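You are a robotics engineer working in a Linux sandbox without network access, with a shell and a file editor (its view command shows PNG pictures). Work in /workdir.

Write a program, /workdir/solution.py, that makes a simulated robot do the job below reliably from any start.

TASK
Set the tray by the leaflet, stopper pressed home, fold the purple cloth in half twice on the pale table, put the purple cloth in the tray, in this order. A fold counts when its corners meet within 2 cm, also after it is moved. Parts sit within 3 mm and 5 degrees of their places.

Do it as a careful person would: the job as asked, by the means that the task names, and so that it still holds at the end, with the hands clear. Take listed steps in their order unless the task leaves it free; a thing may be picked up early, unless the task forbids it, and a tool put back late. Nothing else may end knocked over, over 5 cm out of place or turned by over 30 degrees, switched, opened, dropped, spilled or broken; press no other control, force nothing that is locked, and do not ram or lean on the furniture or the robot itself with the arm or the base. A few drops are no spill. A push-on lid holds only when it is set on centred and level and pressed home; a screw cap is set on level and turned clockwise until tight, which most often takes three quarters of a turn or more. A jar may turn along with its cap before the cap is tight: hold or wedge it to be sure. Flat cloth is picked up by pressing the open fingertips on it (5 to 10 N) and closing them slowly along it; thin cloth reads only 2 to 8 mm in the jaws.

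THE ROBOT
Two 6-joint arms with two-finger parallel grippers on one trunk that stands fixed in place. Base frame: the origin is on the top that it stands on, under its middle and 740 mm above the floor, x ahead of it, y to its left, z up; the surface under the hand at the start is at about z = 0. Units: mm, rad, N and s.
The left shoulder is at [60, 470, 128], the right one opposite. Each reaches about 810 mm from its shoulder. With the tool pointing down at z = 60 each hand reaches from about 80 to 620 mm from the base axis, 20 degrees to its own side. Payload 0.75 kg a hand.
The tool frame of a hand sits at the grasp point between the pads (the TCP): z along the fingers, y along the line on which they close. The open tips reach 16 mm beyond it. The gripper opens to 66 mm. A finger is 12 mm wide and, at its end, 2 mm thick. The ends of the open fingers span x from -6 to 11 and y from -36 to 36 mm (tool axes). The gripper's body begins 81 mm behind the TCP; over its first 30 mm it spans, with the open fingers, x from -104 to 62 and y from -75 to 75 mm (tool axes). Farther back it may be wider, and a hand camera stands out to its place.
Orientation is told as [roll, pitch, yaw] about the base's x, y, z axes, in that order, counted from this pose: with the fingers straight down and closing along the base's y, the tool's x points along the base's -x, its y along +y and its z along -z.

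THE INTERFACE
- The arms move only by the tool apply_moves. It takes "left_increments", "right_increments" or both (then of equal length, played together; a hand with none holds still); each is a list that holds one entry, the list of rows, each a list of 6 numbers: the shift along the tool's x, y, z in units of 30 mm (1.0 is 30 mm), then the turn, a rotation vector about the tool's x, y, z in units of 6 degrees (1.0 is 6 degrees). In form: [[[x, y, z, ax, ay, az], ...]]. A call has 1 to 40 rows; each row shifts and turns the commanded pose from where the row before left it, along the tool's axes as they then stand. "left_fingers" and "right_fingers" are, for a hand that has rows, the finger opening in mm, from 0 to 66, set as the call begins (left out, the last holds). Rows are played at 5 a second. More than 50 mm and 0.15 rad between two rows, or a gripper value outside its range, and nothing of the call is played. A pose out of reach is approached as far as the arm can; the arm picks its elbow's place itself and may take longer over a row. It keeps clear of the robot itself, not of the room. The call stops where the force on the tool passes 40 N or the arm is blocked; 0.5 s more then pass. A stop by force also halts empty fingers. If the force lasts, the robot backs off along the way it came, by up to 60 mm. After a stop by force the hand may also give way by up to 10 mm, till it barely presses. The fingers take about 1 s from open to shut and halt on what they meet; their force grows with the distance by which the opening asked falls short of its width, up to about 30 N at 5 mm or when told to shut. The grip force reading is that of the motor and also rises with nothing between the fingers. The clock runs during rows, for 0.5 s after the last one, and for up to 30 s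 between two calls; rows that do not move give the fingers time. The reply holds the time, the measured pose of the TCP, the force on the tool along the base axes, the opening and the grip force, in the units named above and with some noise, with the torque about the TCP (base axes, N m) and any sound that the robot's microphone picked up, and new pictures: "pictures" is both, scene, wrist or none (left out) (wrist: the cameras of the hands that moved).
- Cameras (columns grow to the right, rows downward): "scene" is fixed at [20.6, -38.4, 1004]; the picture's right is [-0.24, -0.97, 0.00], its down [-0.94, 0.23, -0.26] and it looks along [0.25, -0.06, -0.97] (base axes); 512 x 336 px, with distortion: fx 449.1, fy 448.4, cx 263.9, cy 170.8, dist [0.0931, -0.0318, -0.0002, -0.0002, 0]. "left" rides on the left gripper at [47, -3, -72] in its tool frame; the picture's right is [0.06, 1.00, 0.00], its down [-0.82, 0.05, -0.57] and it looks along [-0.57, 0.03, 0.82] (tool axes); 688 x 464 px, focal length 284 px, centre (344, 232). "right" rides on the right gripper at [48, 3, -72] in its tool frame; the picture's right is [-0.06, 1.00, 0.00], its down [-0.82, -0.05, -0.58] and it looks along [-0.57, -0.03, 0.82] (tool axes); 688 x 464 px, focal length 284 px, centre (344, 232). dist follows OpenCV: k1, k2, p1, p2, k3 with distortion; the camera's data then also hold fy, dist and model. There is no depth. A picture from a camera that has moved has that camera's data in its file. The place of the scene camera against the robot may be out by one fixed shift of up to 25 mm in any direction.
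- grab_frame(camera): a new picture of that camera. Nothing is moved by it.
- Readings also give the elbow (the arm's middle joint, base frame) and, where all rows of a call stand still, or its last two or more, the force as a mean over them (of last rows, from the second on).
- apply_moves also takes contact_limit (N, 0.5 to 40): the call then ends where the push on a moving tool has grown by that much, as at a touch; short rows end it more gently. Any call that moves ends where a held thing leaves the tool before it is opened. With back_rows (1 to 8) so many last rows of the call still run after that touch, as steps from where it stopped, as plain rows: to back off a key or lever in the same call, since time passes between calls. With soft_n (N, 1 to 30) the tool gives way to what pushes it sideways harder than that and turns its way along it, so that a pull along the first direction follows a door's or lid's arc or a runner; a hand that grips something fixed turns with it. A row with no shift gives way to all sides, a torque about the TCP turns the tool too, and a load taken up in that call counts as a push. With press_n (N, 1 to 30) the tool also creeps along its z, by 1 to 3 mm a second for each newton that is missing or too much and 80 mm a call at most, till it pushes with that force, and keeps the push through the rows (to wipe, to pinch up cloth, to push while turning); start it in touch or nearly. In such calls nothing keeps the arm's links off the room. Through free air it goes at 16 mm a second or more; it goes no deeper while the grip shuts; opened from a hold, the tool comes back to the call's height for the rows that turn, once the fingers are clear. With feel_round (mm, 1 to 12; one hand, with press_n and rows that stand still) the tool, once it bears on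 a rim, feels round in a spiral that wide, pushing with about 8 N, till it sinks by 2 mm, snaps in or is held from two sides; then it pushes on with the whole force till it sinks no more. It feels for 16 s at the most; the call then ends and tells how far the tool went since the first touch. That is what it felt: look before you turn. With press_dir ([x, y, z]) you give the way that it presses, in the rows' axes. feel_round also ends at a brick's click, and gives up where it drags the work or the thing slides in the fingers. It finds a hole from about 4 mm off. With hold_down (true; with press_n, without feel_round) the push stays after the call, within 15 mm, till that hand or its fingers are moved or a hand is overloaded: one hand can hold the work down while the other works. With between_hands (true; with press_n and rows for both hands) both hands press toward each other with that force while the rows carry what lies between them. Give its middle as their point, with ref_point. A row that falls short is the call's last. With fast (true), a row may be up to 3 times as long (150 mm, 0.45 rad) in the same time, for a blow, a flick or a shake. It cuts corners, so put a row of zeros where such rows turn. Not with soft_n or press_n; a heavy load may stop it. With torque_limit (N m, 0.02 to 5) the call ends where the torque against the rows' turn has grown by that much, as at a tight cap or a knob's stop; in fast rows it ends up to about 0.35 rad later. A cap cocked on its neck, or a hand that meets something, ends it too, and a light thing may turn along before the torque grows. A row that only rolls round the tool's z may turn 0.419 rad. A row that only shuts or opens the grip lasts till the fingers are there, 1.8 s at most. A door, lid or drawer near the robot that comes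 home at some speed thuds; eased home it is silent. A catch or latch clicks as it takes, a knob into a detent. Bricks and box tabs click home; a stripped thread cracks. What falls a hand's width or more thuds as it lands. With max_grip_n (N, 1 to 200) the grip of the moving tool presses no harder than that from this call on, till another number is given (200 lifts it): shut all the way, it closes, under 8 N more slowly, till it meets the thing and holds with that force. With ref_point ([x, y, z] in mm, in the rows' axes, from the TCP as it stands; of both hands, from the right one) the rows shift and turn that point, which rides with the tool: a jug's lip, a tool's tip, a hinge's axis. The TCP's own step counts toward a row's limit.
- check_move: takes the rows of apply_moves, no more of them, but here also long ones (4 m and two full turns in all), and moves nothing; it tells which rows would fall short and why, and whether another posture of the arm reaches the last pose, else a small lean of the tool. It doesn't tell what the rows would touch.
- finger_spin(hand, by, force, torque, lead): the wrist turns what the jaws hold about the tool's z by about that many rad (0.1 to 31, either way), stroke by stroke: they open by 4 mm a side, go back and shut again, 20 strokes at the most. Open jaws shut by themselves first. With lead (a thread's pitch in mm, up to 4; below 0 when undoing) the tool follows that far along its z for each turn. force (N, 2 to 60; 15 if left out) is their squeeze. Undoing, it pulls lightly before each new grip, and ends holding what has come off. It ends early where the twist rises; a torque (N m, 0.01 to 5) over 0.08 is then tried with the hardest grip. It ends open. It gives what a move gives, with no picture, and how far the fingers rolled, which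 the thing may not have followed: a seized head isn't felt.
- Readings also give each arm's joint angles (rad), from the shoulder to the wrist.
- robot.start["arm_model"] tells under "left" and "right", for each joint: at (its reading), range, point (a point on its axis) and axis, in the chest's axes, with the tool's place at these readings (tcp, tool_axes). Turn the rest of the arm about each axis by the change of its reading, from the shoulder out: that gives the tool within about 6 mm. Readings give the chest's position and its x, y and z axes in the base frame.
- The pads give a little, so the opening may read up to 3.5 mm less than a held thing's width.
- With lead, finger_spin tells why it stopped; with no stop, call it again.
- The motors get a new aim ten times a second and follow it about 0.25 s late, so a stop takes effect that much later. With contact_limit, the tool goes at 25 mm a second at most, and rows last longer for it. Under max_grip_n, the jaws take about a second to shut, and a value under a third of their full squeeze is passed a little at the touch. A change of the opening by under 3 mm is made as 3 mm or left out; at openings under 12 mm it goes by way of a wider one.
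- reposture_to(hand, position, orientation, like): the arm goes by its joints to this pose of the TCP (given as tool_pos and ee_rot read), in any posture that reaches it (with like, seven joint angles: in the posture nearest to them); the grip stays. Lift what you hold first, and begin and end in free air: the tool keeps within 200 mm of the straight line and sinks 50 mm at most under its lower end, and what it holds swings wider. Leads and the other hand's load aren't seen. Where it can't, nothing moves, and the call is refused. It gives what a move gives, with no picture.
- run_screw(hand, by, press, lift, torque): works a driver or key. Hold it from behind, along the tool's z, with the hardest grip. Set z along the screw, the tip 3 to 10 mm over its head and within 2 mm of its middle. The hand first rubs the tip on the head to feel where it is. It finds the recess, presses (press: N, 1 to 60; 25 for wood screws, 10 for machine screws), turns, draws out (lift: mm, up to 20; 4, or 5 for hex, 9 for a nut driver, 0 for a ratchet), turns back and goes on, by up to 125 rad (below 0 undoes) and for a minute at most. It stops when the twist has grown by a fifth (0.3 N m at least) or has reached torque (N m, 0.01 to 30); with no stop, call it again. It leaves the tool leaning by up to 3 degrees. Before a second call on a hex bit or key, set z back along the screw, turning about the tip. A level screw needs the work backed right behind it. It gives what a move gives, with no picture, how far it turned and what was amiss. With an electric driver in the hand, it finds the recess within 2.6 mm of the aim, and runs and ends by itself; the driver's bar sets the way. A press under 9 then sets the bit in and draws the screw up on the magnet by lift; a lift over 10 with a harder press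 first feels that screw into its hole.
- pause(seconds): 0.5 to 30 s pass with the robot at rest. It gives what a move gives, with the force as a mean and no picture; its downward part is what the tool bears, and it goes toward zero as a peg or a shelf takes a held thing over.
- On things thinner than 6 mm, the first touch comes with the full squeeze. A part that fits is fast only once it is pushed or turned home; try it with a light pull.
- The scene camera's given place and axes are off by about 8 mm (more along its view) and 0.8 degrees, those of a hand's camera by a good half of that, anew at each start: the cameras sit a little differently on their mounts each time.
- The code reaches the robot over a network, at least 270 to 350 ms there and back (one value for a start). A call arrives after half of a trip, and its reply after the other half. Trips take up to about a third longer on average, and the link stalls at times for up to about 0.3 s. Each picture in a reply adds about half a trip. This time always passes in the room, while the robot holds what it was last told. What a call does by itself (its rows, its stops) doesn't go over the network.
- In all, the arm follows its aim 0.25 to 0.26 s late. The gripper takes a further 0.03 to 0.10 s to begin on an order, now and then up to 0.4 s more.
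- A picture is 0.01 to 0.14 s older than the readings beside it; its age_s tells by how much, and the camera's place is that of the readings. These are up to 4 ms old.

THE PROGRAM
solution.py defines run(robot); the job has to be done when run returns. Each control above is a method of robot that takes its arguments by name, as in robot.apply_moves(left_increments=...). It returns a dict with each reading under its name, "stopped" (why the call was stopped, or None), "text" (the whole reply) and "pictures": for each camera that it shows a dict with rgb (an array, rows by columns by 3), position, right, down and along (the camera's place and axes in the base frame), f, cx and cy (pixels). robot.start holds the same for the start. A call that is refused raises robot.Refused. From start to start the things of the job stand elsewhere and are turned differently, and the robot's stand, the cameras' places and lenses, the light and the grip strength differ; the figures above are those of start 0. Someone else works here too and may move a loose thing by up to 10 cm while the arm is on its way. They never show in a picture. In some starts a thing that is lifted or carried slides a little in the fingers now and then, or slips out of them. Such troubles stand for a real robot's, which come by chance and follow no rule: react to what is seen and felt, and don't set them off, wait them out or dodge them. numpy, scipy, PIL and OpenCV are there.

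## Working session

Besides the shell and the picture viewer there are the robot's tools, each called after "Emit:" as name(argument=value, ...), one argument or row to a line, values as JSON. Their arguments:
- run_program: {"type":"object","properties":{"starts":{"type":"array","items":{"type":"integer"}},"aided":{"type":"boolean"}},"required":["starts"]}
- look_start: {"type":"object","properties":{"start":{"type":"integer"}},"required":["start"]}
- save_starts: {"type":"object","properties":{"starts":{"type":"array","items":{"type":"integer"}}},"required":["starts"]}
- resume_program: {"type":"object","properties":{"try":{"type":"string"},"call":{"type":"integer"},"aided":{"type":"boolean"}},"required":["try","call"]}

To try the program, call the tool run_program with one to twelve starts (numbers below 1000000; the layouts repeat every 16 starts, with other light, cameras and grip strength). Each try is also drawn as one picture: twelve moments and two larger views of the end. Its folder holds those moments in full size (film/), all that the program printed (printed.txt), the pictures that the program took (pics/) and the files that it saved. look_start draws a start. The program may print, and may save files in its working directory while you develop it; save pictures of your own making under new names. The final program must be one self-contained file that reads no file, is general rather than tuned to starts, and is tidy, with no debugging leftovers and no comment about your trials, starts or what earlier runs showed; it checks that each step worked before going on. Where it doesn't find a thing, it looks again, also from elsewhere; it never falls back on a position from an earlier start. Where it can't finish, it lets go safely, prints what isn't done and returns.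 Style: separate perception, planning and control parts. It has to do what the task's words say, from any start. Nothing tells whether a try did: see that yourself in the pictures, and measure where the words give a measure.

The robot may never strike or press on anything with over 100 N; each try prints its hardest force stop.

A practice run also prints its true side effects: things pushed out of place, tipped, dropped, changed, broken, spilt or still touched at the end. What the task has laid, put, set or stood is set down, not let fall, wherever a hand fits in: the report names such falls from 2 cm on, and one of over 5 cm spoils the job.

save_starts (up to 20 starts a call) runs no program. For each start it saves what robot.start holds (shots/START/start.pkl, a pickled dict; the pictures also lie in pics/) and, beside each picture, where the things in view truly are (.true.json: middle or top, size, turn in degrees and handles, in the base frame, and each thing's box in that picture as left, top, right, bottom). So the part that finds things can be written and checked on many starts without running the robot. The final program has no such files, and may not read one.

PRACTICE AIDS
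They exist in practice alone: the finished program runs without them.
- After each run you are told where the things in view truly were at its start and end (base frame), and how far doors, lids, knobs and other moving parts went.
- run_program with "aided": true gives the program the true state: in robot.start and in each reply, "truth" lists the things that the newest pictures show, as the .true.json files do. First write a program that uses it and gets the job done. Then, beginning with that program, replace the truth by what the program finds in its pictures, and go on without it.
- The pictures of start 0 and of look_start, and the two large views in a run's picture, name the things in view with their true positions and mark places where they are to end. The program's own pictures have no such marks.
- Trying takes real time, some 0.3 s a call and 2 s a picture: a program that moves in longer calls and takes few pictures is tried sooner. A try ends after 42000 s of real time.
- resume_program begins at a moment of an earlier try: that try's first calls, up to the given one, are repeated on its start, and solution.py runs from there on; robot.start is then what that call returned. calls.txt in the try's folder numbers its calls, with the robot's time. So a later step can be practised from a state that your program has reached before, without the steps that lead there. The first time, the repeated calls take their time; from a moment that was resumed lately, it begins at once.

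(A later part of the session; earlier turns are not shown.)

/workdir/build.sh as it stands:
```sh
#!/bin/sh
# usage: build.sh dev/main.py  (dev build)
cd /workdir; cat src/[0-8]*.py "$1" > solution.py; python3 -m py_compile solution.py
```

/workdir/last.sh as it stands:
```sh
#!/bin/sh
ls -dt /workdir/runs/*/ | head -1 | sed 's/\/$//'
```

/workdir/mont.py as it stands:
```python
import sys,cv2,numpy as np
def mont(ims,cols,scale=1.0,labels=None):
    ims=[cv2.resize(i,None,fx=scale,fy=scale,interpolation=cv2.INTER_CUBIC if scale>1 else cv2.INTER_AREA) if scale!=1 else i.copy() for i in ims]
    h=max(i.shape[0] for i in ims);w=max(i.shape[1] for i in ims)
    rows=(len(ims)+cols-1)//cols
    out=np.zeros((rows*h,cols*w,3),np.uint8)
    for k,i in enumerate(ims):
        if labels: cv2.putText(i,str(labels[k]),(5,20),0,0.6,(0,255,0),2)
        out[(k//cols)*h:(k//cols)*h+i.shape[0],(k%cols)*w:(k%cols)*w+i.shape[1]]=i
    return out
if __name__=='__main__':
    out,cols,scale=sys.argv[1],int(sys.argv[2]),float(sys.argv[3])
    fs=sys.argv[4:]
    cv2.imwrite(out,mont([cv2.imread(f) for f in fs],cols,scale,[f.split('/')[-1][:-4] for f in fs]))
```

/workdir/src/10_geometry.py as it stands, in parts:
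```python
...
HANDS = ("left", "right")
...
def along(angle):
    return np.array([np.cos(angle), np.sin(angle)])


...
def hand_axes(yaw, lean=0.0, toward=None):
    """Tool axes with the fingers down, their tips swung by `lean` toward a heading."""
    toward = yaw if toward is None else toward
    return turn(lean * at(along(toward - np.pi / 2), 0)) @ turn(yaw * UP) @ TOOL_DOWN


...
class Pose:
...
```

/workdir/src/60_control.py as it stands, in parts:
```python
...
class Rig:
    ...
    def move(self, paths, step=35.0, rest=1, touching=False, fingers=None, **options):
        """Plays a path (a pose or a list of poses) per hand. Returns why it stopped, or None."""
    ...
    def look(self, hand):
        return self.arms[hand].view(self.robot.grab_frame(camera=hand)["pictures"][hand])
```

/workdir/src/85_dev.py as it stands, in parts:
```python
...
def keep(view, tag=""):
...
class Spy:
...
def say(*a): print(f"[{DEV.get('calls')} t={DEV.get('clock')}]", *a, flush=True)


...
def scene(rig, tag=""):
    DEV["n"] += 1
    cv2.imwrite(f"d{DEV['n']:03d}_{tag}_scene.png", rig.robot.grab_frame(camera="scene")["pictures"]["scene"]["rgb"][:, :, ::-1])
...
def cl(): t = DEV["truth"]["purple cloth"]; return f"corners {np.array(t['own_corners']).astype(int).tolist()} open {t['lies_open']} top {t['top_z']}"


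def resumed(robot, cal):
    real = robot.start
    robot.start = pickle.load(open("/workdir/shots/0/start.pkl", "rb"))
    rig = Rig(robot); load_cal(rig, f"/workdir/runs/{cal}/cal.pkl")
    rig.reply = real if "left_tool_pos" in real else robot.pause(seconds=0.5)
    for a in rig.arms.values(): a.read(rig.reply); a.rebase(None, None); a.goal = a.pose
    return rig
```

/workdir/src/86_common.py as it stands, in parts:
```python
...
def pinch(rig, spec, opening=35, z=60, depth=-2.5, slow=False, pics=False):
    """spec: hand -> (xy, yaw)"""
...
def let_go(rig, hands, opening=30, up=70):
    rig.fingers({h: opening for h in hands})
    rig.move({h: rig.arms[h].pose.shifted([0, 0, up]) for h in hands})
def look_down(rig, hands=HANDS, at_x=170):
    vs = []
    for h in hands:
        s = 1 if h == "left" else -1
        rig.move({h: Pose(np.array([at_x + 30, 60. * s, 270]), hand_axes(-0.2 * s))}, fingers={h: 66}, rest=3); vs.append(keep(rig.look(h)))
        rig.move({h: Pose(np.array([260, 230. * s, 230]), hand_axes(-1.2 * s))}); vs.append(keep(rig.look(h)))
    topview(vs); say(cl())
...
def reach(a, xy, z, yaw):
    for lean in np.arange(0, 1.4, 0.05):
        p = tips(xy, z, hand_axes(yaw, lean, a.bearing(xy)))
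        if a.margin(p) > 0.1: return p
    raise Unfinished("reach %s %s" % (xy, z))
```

Emit:
resume_program(
  try="runs/006_start11",
  call=37,
  aided=true,
)

```text
start 11: the program ran to its end; ended at 122 s after 19 calls; force stops 0; side effects: compress cloth is still touched; picture: runs/008_start11/film.png
truly, at the start (base frame, mm): compress tray middle [328.0, -339.0, 11.0], turned -98.0 degrees; teal flask middle [430.0, 79.0, 36.0], turned -140.0 degrees; dipping bowl middle [225.0, 319.0, 29.0], turned -139.0 degrees; cork stopper middle [318.0, 284.0, 21.0], turned -85.0 degrees; purple cloth middle [321.0, 78.0, 18.0], its own corners [[363.0, 110.0, 1.0], [337.0, -11.0, 1.0], [326.0, 122.0, 30.0], [320.0, 204.0, 3.0]], 24% lying open; pale table top [335.0, -10.0, 0.0], turned -90.0 degrees; tray top [334.0, -294.0, 8.0], turned -98.0 degrees; small board middle [308.0, 284.0, 10.0], turned -85.0 degrees; leaflet middle [611.0, -11.0, 133.0], turned -89.0 degrees; yellow t-shirt middle [323.0, 495.0, 35.0], its own corners (two of the hem, then the upper outer ends) [[262.0, 493.0, 2.0], [320.0, 498.0, 1.0], [357.0, 402.0, 1.0], [280.0, 566.0, 1.0]], the middle of its top edge [407.0, 481.0, 2.0], 19% lying open
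truly, at the end (base frame, mm): compress tray middle [328.0, -339.0, 11.0], turned -98.0 degrees; teal flask middle [475.0, 331.0, 36.0], turned -141.0 degrees; dipping bowl middle [225.0, 319.0, 29.0], turned -139.0 degrees; cork stopper middle [318.0, 284.0, 21.0], turned -85.0 degrees; purple cloth middle [328.0, -8.0, 7.0], its own corners [[191.0, 30.0, 1.0], [410.0, -96.0, 1.0], [211.0, -62.0, 1.0], [373.0, 157.0, 24.0]], 47% lying open; pale table top [335.0, -10.0, 0.0], turned -90.0 degrees; tray top [334.0, -294.0, 8.0], turned -98.0 degrees; small board middle [308.0, 284.0, 10.0], turned -85.0 degrees; leaflet middle [611.0, -11.0, 133.0], turned -89.0 degrees; yellow t-shirt middle [323.0, 495.0, 35.0], its own corners (two of the hem, then the upper outer ends) [[262.0, 493.0, 2.0], [320.0, 498.0, 1.0], [357.0, 402.0, 1.0], [280.0, 566.0, 1.0]], the middle of its top edge [407.0, 481.0, 2.0], 19% lying open
[4 t=96.6] down [(array([ 231.7, -102.8,    2.4]), array([ 0.1,  0.7, 14.5]))]
[6 t=99.8] shut [(array([ 233.1, -103.2,    2.5]), 1.5, 29.6)]
[8 t=104.4] corners [[218, 21, 74], [175, -149, 226], [176, -47, 131], [198, 155, 291]] open 0.28 top 299.0 1.9 1.5
[12 t=110.7] corners [[191, 30, 1], [409, -97, 1], [212, -62, 1], [373, 157, 24]] open 0.47 top 34.0
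[19 t=121.2] corners [[191, 30, 1], [410, -96, 1], [211, -62, 1], [373, 157, 24]] open 0.47 top 33.0
```

```bash
cd /workdir; R=$(./last.sh); python3 mont.py v/a.png 3 0.85 $R/d0*.png; tail -3 $R/calls.txt
```

```text
54 118.1 s grab_frame
55 121.2 s apply_moves
56 121.5 s grab_frame
```

View /workdir/v/a.png

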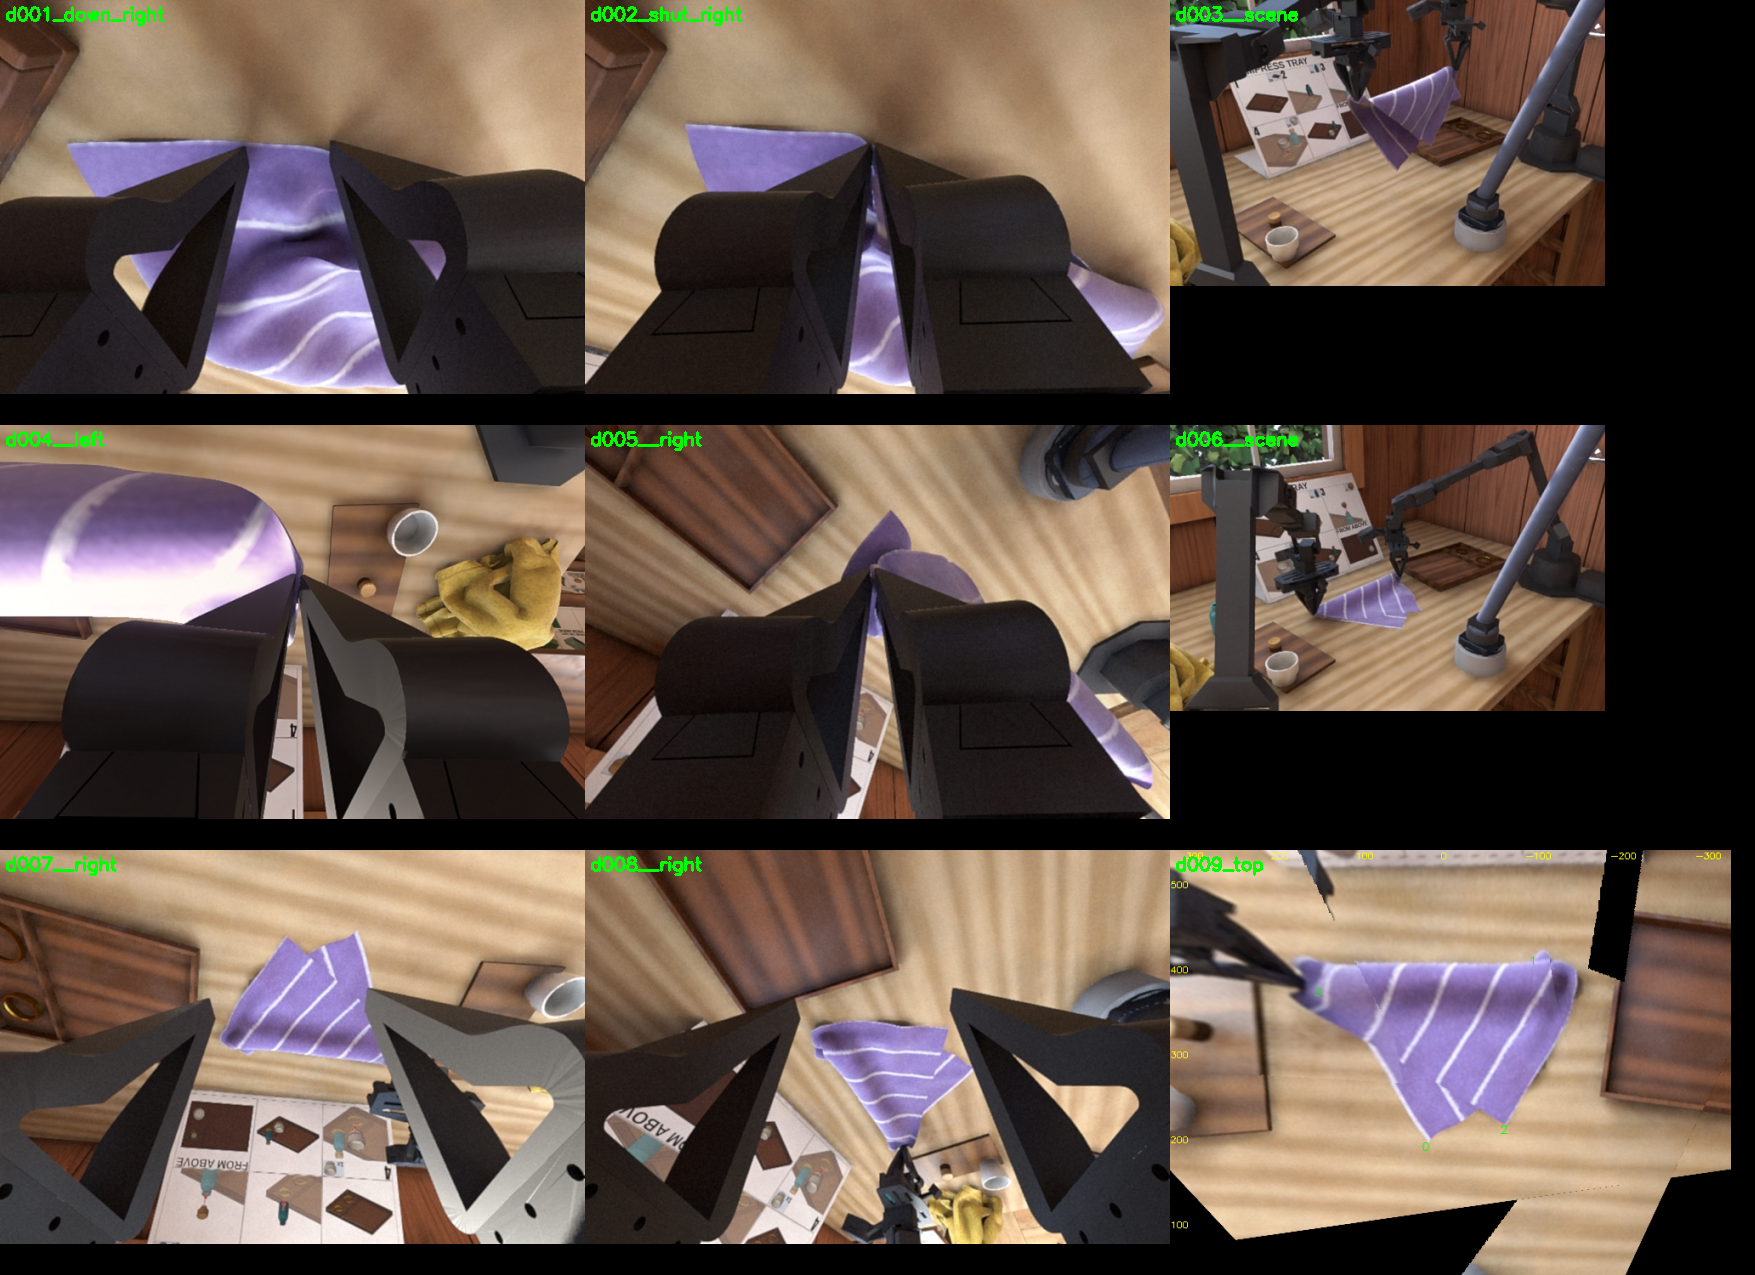

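```bash
cd /workdir; cat > dev/e4.py <<'E'
def run(robot):
    robot = Spy(robot); rig = resumed(robot, "005_start11"); L, Rr = rig.arms["left"], rig.arms["right"]
    pinch(rig, {"right": (np.array([211, -62]) + 17 * along(0.2), 0.2)}, opening=26, pics=True)
    def both(x, z, w=120, yl=-0.7, yr=2.0): return {"left": reach(L, (x, w), z, yl), "right": reach(Rr, (x, -w), z, yr)}
    def path(ps): return {h: [p[h] for p in ps] for h in HANDS}
    rig.move(path([both(260, 150, 105, yr=1), both(200, 320, 118)]), rest=6); say(cl(), L.opening, Rr.opening); scene(rig); keep(rig.look("left")); keep(rig.look("right"))
    rig.move(path([both(140, 280), both(140, 255), both(250, 125), both(400, 8)]), step=22); say(cl()); scene(rig)
    let_go(rig, HANDS); 
    rig.move({"right": Pose(np.array([260, -230., 230]), hand_axes(1.2))}); look_down(rig)
E
./build.sh dev/e4.py
```

```text
(no output)
```

Emit:
resume_program(
  try="runs/008_start11",
  call=55,
  aided=true,
)

```text
start 11: the program ran to its end; ended at 167 s after 23 calls; force stops 0; side effects: none; picture: runs/009_start11/film.png
truly, at the start (base frame, mm): compress tray middle [328.0, -339.0, 11.0], turned -98.0 degrees; teal flask middle [430.0, 79.0, 36.0], turned -140.0 degrees; dipping bowl middle [225.0, 319.0, 29.0], turned -139.0 degrees; cork stopper middle [318.0, 284.0, 21.0], turned -85.0 degrees; purple cloth middle [321.0, 78.0, 18.0], its own corners [[363.0, 110.0, 1.0], [337.0, -11.0, 1.0], [326.0, 122.0, 30.0], [320.0, 204.0, 3.0]], 24% lying open; pale table top [335.0, -10.0, 0.0], turned -90.0 degrees; tray top [334.0, -294.0, 8.0], turned -98.0 degrees; small board middle [308.0, 284.0, 10.0], turned -85.0 degrees; leaflet middle [611.0, -11.0, 133.0], turned -89.0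 degrees; yellow t-shirt middle [323.0, 495.0, 35.0], its own corners (two of the hem, then the upper outer ends) [[262.0, 493.0, 2.0], [320.0, 498.0, 1.0], [357.0, 402.0, 1.0], [280.0, 566.0, 1.0]], the middle of its top edge [407.0, 481.0, 2.0], 19% lying open
truly, at the end (base frame, mm): compress tray middle [328.0, -339.0, 11.0], turned -98.0 degrees; teal flask middle [475.0, 331.0, 36.0], turned -141.0 degrees; dipping bowl middle [225.0, 319.0, 29.0], turned -139.0 degrees; cork stopper middle [318.0, 284.0, 21.0], turned -85.0 degrees; purple cloth middle [248.0, 106.0, 12.0], its own corners [[173.0, 181.0, 1.0], [234.0, -28.0, 1.0], [157.0, 211.0, 1.0], [400.0, 120.0, 8.0]], 41% lying open; pale table top [335.0, -10.0, 0.0], turned -90.0 degrees; tray top [334.0, -294.0, 8.0], turned -98.0 degrees; small board middle [308.0, 284.0, 10.0], turned -85.0 degrees; yellow t-shirt middle [323.0, 495.0, 35.0], its own corners (two of the hem, then the upper outer ends) [[262.0, 493.0, 2.0], [320.0, 498.0, 1.0], [357.0, 402.0, 1.0], [280.0, 566.0, 1.0]], the middle of its top edge [407.0, 481.0, 2.0], 19% lying open; leaflet middle [611.0, -11.0, 133.0], turned -89.0 degrees
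[3 t=127.5] down [(array([229.1, -57.5,   2.5]), array([ 0.4,  1.3, 14.4]))]
[5 t=134.7] shut [(array([230.9, -56.6,   2.5]), 4.6, 4.7)]
  [stop] 7 stopped in row 3 (right hand): the held thing left the tool; the commanded pose is now the measured one []
[7 t=137.2] corners [[191, 27, 1], [411, -95, 1], [210, -65, 1], [330, 138, 69]] open 0.44 top 74.0 1.9 0.0
[11 t=146.5] corners [[173, 181, 1], [234, -28, 1], [156, 211, 1], [397, 123, 11]] open 0.41 top 57.0
[23 t=166.8] corners [[173, 181, 1], [234, -28, 1], [157, 211, 1], [400, 120, 8]] open 0.41 top 57.0
```

```bash
cd /workdir; R=$(./last.sh); python3 mont.py v/a.png 4 0.7 $R/d0*.png; tail -3 $R/calls.txt
```

```text
76 163.7 s grab_frame
77 166.8 s apply_moves
78 167.1 s grab_frame
```

View /workdir/v/a.png

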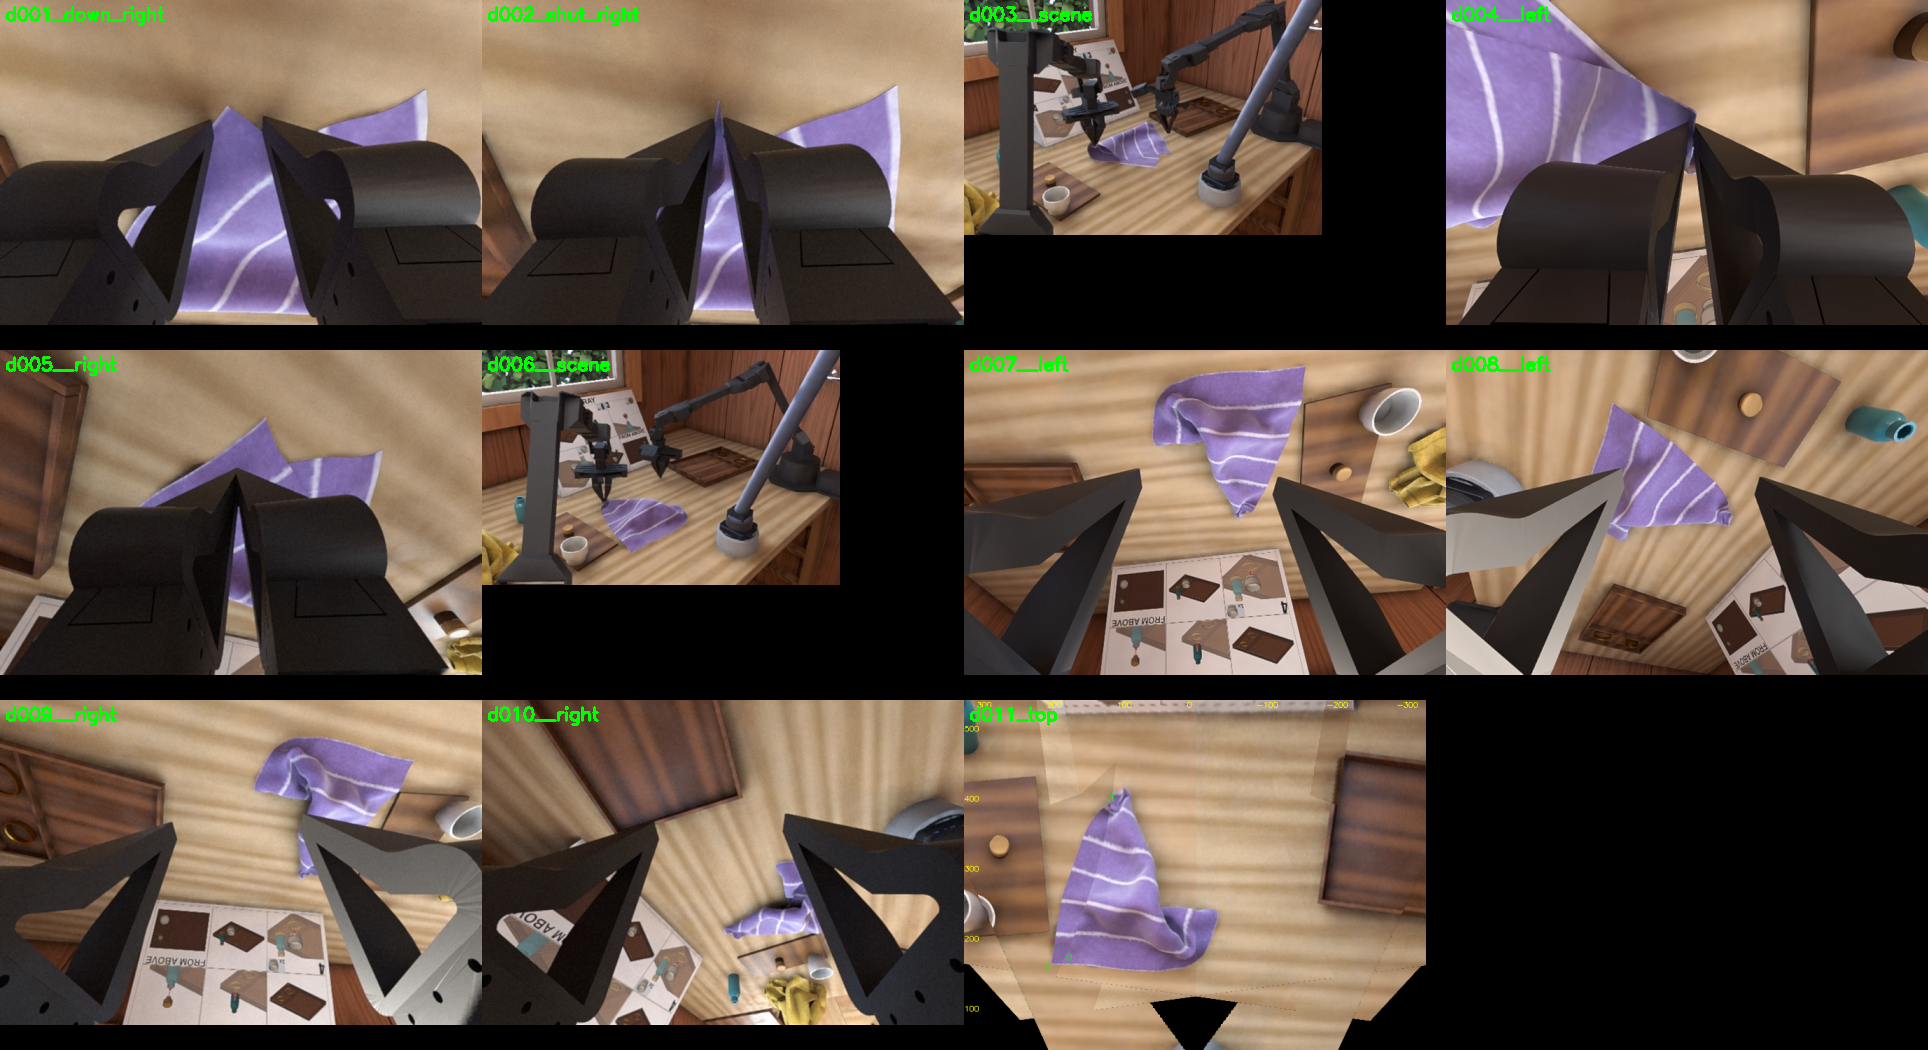

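```bash
cd /workdir && ls -la . src dev runs && cat build.sh && cat src/10_geometry.py
```

```text
.:
total 92
drwxr-xr-x 10 agent agent  4096 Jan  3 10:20 .
drwxr-xr-x 22 root  root   4096 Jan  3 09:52 ..
drwxr-xr-x  2 agent agent  4096 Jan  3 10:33 __pycache__
-rwxr-xr-x  1 agent agent   138 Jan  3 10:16 build.sh
drwxr-xr-x  2 agent agent  4096 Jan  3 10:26 dev
-rw-r--r--  1 agent agent  1659 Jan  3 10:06 kin0.py
-rwxr-xr-x  1 agent agent    60 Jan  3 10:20 last.sh
-rw-r--r--  1 agent agent   777 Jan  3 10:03 mont.py
drwxr-xr-x  2 agent agent  4096 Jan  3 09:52 pics
drwxr-xr-x 12 agent agent  4096 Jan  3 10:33 runs
drwxr-xr-x 18 agent agent  4096 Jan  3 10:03 shots
-rw-r--r--  1 agent agent 32563 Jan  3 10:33 solution.py
drwxr-xr-x  2 agent agent  4096 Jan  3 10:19 src
drwxr-xr-x  3 agent agent  4096 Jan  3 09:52 start0
drwxr-xr-x  2 agent agent  4096 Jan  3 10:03 v

dev:
total 64
drwxr-xr-x  2 agent agent 4096 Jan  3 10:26 .
drwxr-xr-x 10 agent agent 4096 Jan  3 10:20 ..
-rw-r--r--  1 agent agent 5582 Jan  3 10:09 ba0.py
-rw-r--r--  1 agent agent 5743 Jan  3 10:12 ba1.py
-rw-r--r--  1 agent agent 2242 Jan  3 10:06 collect.py
-rw-r--r--  1 agent agent 1863 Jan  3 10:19 common.py
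-rw-r--r--  1 agent agent 2692 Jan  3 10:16 e1.py
-rw-r--r--  1 agent agent 1413 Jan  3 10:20 e2.py
-rw-r--r--  1 agent agent 1295 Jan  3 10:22 e3.py
-rw-r--r--  1 agent agent  805 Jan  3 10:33 e4.py
-rw-r--r--  1 agent agent 1895 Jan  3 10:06 k0.py
-rw-r--r--  1 agent agent 1822 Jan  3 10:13 t1.py
-rw-r--r--  1 agent agent 1569 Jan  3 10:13 t2.py
-rw-r--r--  1 agent agent 1552 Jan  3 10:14 t3.py

runs:
total 48
drwxr-xr-x 12 agent agent 4096 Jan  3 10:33 .
drwxr-xr-x 10 agent agent 4096 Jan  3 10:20 ..
drwxr-xr-x  4 agent agent 4096 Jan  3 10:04 002_start0
drwxr-xr-x  4 agent agent 4096 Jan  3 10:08 003_start0
drwxr-xr-x  4 agent agent 4096 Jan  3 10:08 003_start14
drwxr-xr-x  4 agent agent 4096 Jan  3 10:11 003_start3
drwxr-xr-x  4 agent agent 4096 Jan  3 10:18 004_start3
drwxr-xr-x  4 agent agent 4096 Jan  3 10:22 005_start11
drwxr-xr-x  4 agent agent 4096 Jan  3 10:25 006_start11
drwxr-xr-x  4 agent agent 4096 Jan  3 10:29 007_start11
drwxr-xr-x  4 agent agent 4096 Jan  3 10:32 008_start11
drwxr-xr-x  4 agent agent 4096 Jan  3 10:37 009_start11

src:
total 48
drwxr-xr-x  2 agent agent  4096 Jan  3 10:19 .
drwxr-xr-x 10 agent agent  4096 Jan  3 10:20 ..
-rw-r--r--  1 agent agent  4990 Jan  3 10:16 10_geometry.py
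-rw-r--r--  1 agent agent 10384 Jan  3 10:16 20_calibration.py
-rw-r--r--  1 agent agent  9851 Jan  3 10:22 60_control.py
-rw-r--r--  1 agent agent  2673 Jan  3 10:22 85_dev.py
-rw-r--r--  1 agent agent  3860 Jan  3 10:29 86_common.py
#!/bin/sh
# usage: build.sh dev/main.py  (dev build)
cd /workdir; cat src/[0-8]*.py "$1" > solution.py; python3 -m py_compile solution.py
import itertools
from dataclasses import dataclass

import cv2
import numpy as np
from scipy import ndimage
from scipy.optimize import least_squares
from scipy.spatial.transform import Rotation

HANDS = ("left", "right")
UP = np.array([0.0, 0.0, 1.0])
TOOL_DOWN = np.diag([-1.0, 1.0, -1.0])


class Unfinished(Exception):
    """A step could not be done, even after looking and trying again."""


# =============================================================================
# Geometry and kinematics
# =============================================================================

def unit(v):
    v = np.asarray(v, float)
    return v / np.maximum(np.linalg.norm(v, axis=-1, keepdims=True), 1e-9)


def dist(a, b):
    return float(np.linalg.norm(np.subtract(a, b)))


def at(xy, z):
    return np.array([xy[0], xy[1], z], float)


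def heading(v):
    return float(np.arctan2(v[1], v[0]))


def along(angle):
    return np.array([np.cos(angle), np.sin(angle)])


def wrap(angle, period=2 * np.pi):
    return (angle + period / 2) % period - period / 2


def turn(vector):
    return cv2.Rodrigues(np.asarray(vector, float))[0]


def turn_vector(matrix):
    return Rotation.from_matrix(matrix).as_rotvec()


def skew(v):
    half = np.zeros(v.shape[:-1] + (3, 3))
    half[..., 0, 1], half[..., 0, 2], half[..., 1, 2] = -v[..., 2], v[..., 1], -v[..., 0]
    return half - np.swapaxes(half, -1, -2)


def hand_axes(yaw, lean=0.0, toward=None):
    """Tool axes with the fingers down, their tips swung by `lean` toward a heading."""
    toward = yaw if toward is None else toward
    return turn(lean * at(along(toward - np.pi / 2), 0)) @ turn(yaw * UP) @ TOOL_DOWN


@dataclass
class Pose:
    p: np.ndarray
    R: np.ndarray

    def __matmul__(self, other):
        return Pose(self.p + self.R @ other.p, self.R @ other.R)

    def inverse(self):
        return Pose(-self.R.T @ self.p, self.R.T)

    def apply(self, points):
        return np.asarray(points, float) @ self.R.T + self.p

    def shifted(self, offset):
        return Pose(self.p + offset, self.R)

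    @property
    def yaw(self):
        return heading(self.R[:, 1]) - np.pi / 2


class Chain:
    """Kinematics of one arm, built from the robot's own description of it."""

    JOINTS = [0, 1, 3, 4, 5, 6]

    def __init__(self, model, chest):
        readings = np.array(model["at"])[self.JOINTS]
        axes = unit(np.array(model["axis"])[self.JOINTS])
        points = np.array(model["point"])[self.JOINTS] + chest
        frame, self.axes, self.points = Pose(np.zeros(3), np.eye(3)), [], []
        for reading, axis, point in zip(readings, axes, points):
            self.axes.append(np.round(frame.R @ axis))
            self.points.append(frame.apply(point))
            frame = frame @ self._hinge(axis, point, -reading)
        self.tcp = frame.apply(np.array(model["tcp"]) + chest)
        self.signs = np.sum(self.axes, axis=1)
        self.limits = np.array(model["range"])[self.JOINTS]
        self.shoulder = self.points[1]

    @staticmethod
    def _hinge(axis, point, angle):
        rotation = turn(axis * angle)
        return Pose(point - rotation @ point, rotation)

    def links(self, q):
        """The tool's pose, and the axis and a point of each joint."""
        frame, axes, points = Pose(np.zeros(3), np.eye(3)), [], []
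        for angle, axis, point in zip(q, self.axes, self.points):
            axes.append(frame.R @ axis)
            points.append(frame.apply(point))
            frame = frame @ self._hinge(axis, point, angle)
        return Pose(frame.apply(self.tcp), frame.R), np.array(axes), np.array(points)

    def forward(self, q):
        return self.links(q)[0]

    def inverse(self, pose):
        """Joint angles with the elbow up, or None if the arm is too short."""
        shoulder, elbow, wrist = self.points[1], self.points[2], self.points[4]
        goal = pose.p - pose.R[:, 2] * (self.tcp[2] - wrist[2]) - shoulder
        upper, fore = elbow - shoulder, wrist - elbow
        a, b = np.linalg.norm(upper), np.linalg.norm(fore)
        cosine = (goal @ goal - a * a - b * b) / (2 * a * b)
        if abs(cosine) > 1:
            return None
        bend, kink = np.arccos(cosine), np.arctan2(upper[0], upper[2])
        swing = heading(goal)
        pitch = (np.arctan2(np.hypot(*goal[:2]), goal[2]) - kink
                 - np.arctan2(b * np.sin(bend), a + b * cosine))
        rest = (turn(swing * UP) @ turn([0, pitch + bend + kink, 0])).T @ pose.R
        return self.signs * [swing, pitch, bend + kink, np.arctan2(rest[1, 2], rest[0, 2]),
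                             np.arccos(np.clip(rest[2, 2], -1, 1)),
                             np.arctan2(rest[2, 1], -rest[2, 0])]

    def margin(self, q):
        """How far a posture is from joint limits and singularities, in rad."""
        if q is None:
            return -1.0
        return min((q - self.limits[:, 0]).min(), (self.limits[:, 1] - q).min(),
                   q[2] - 0.36, q[4] - 0.2)
```

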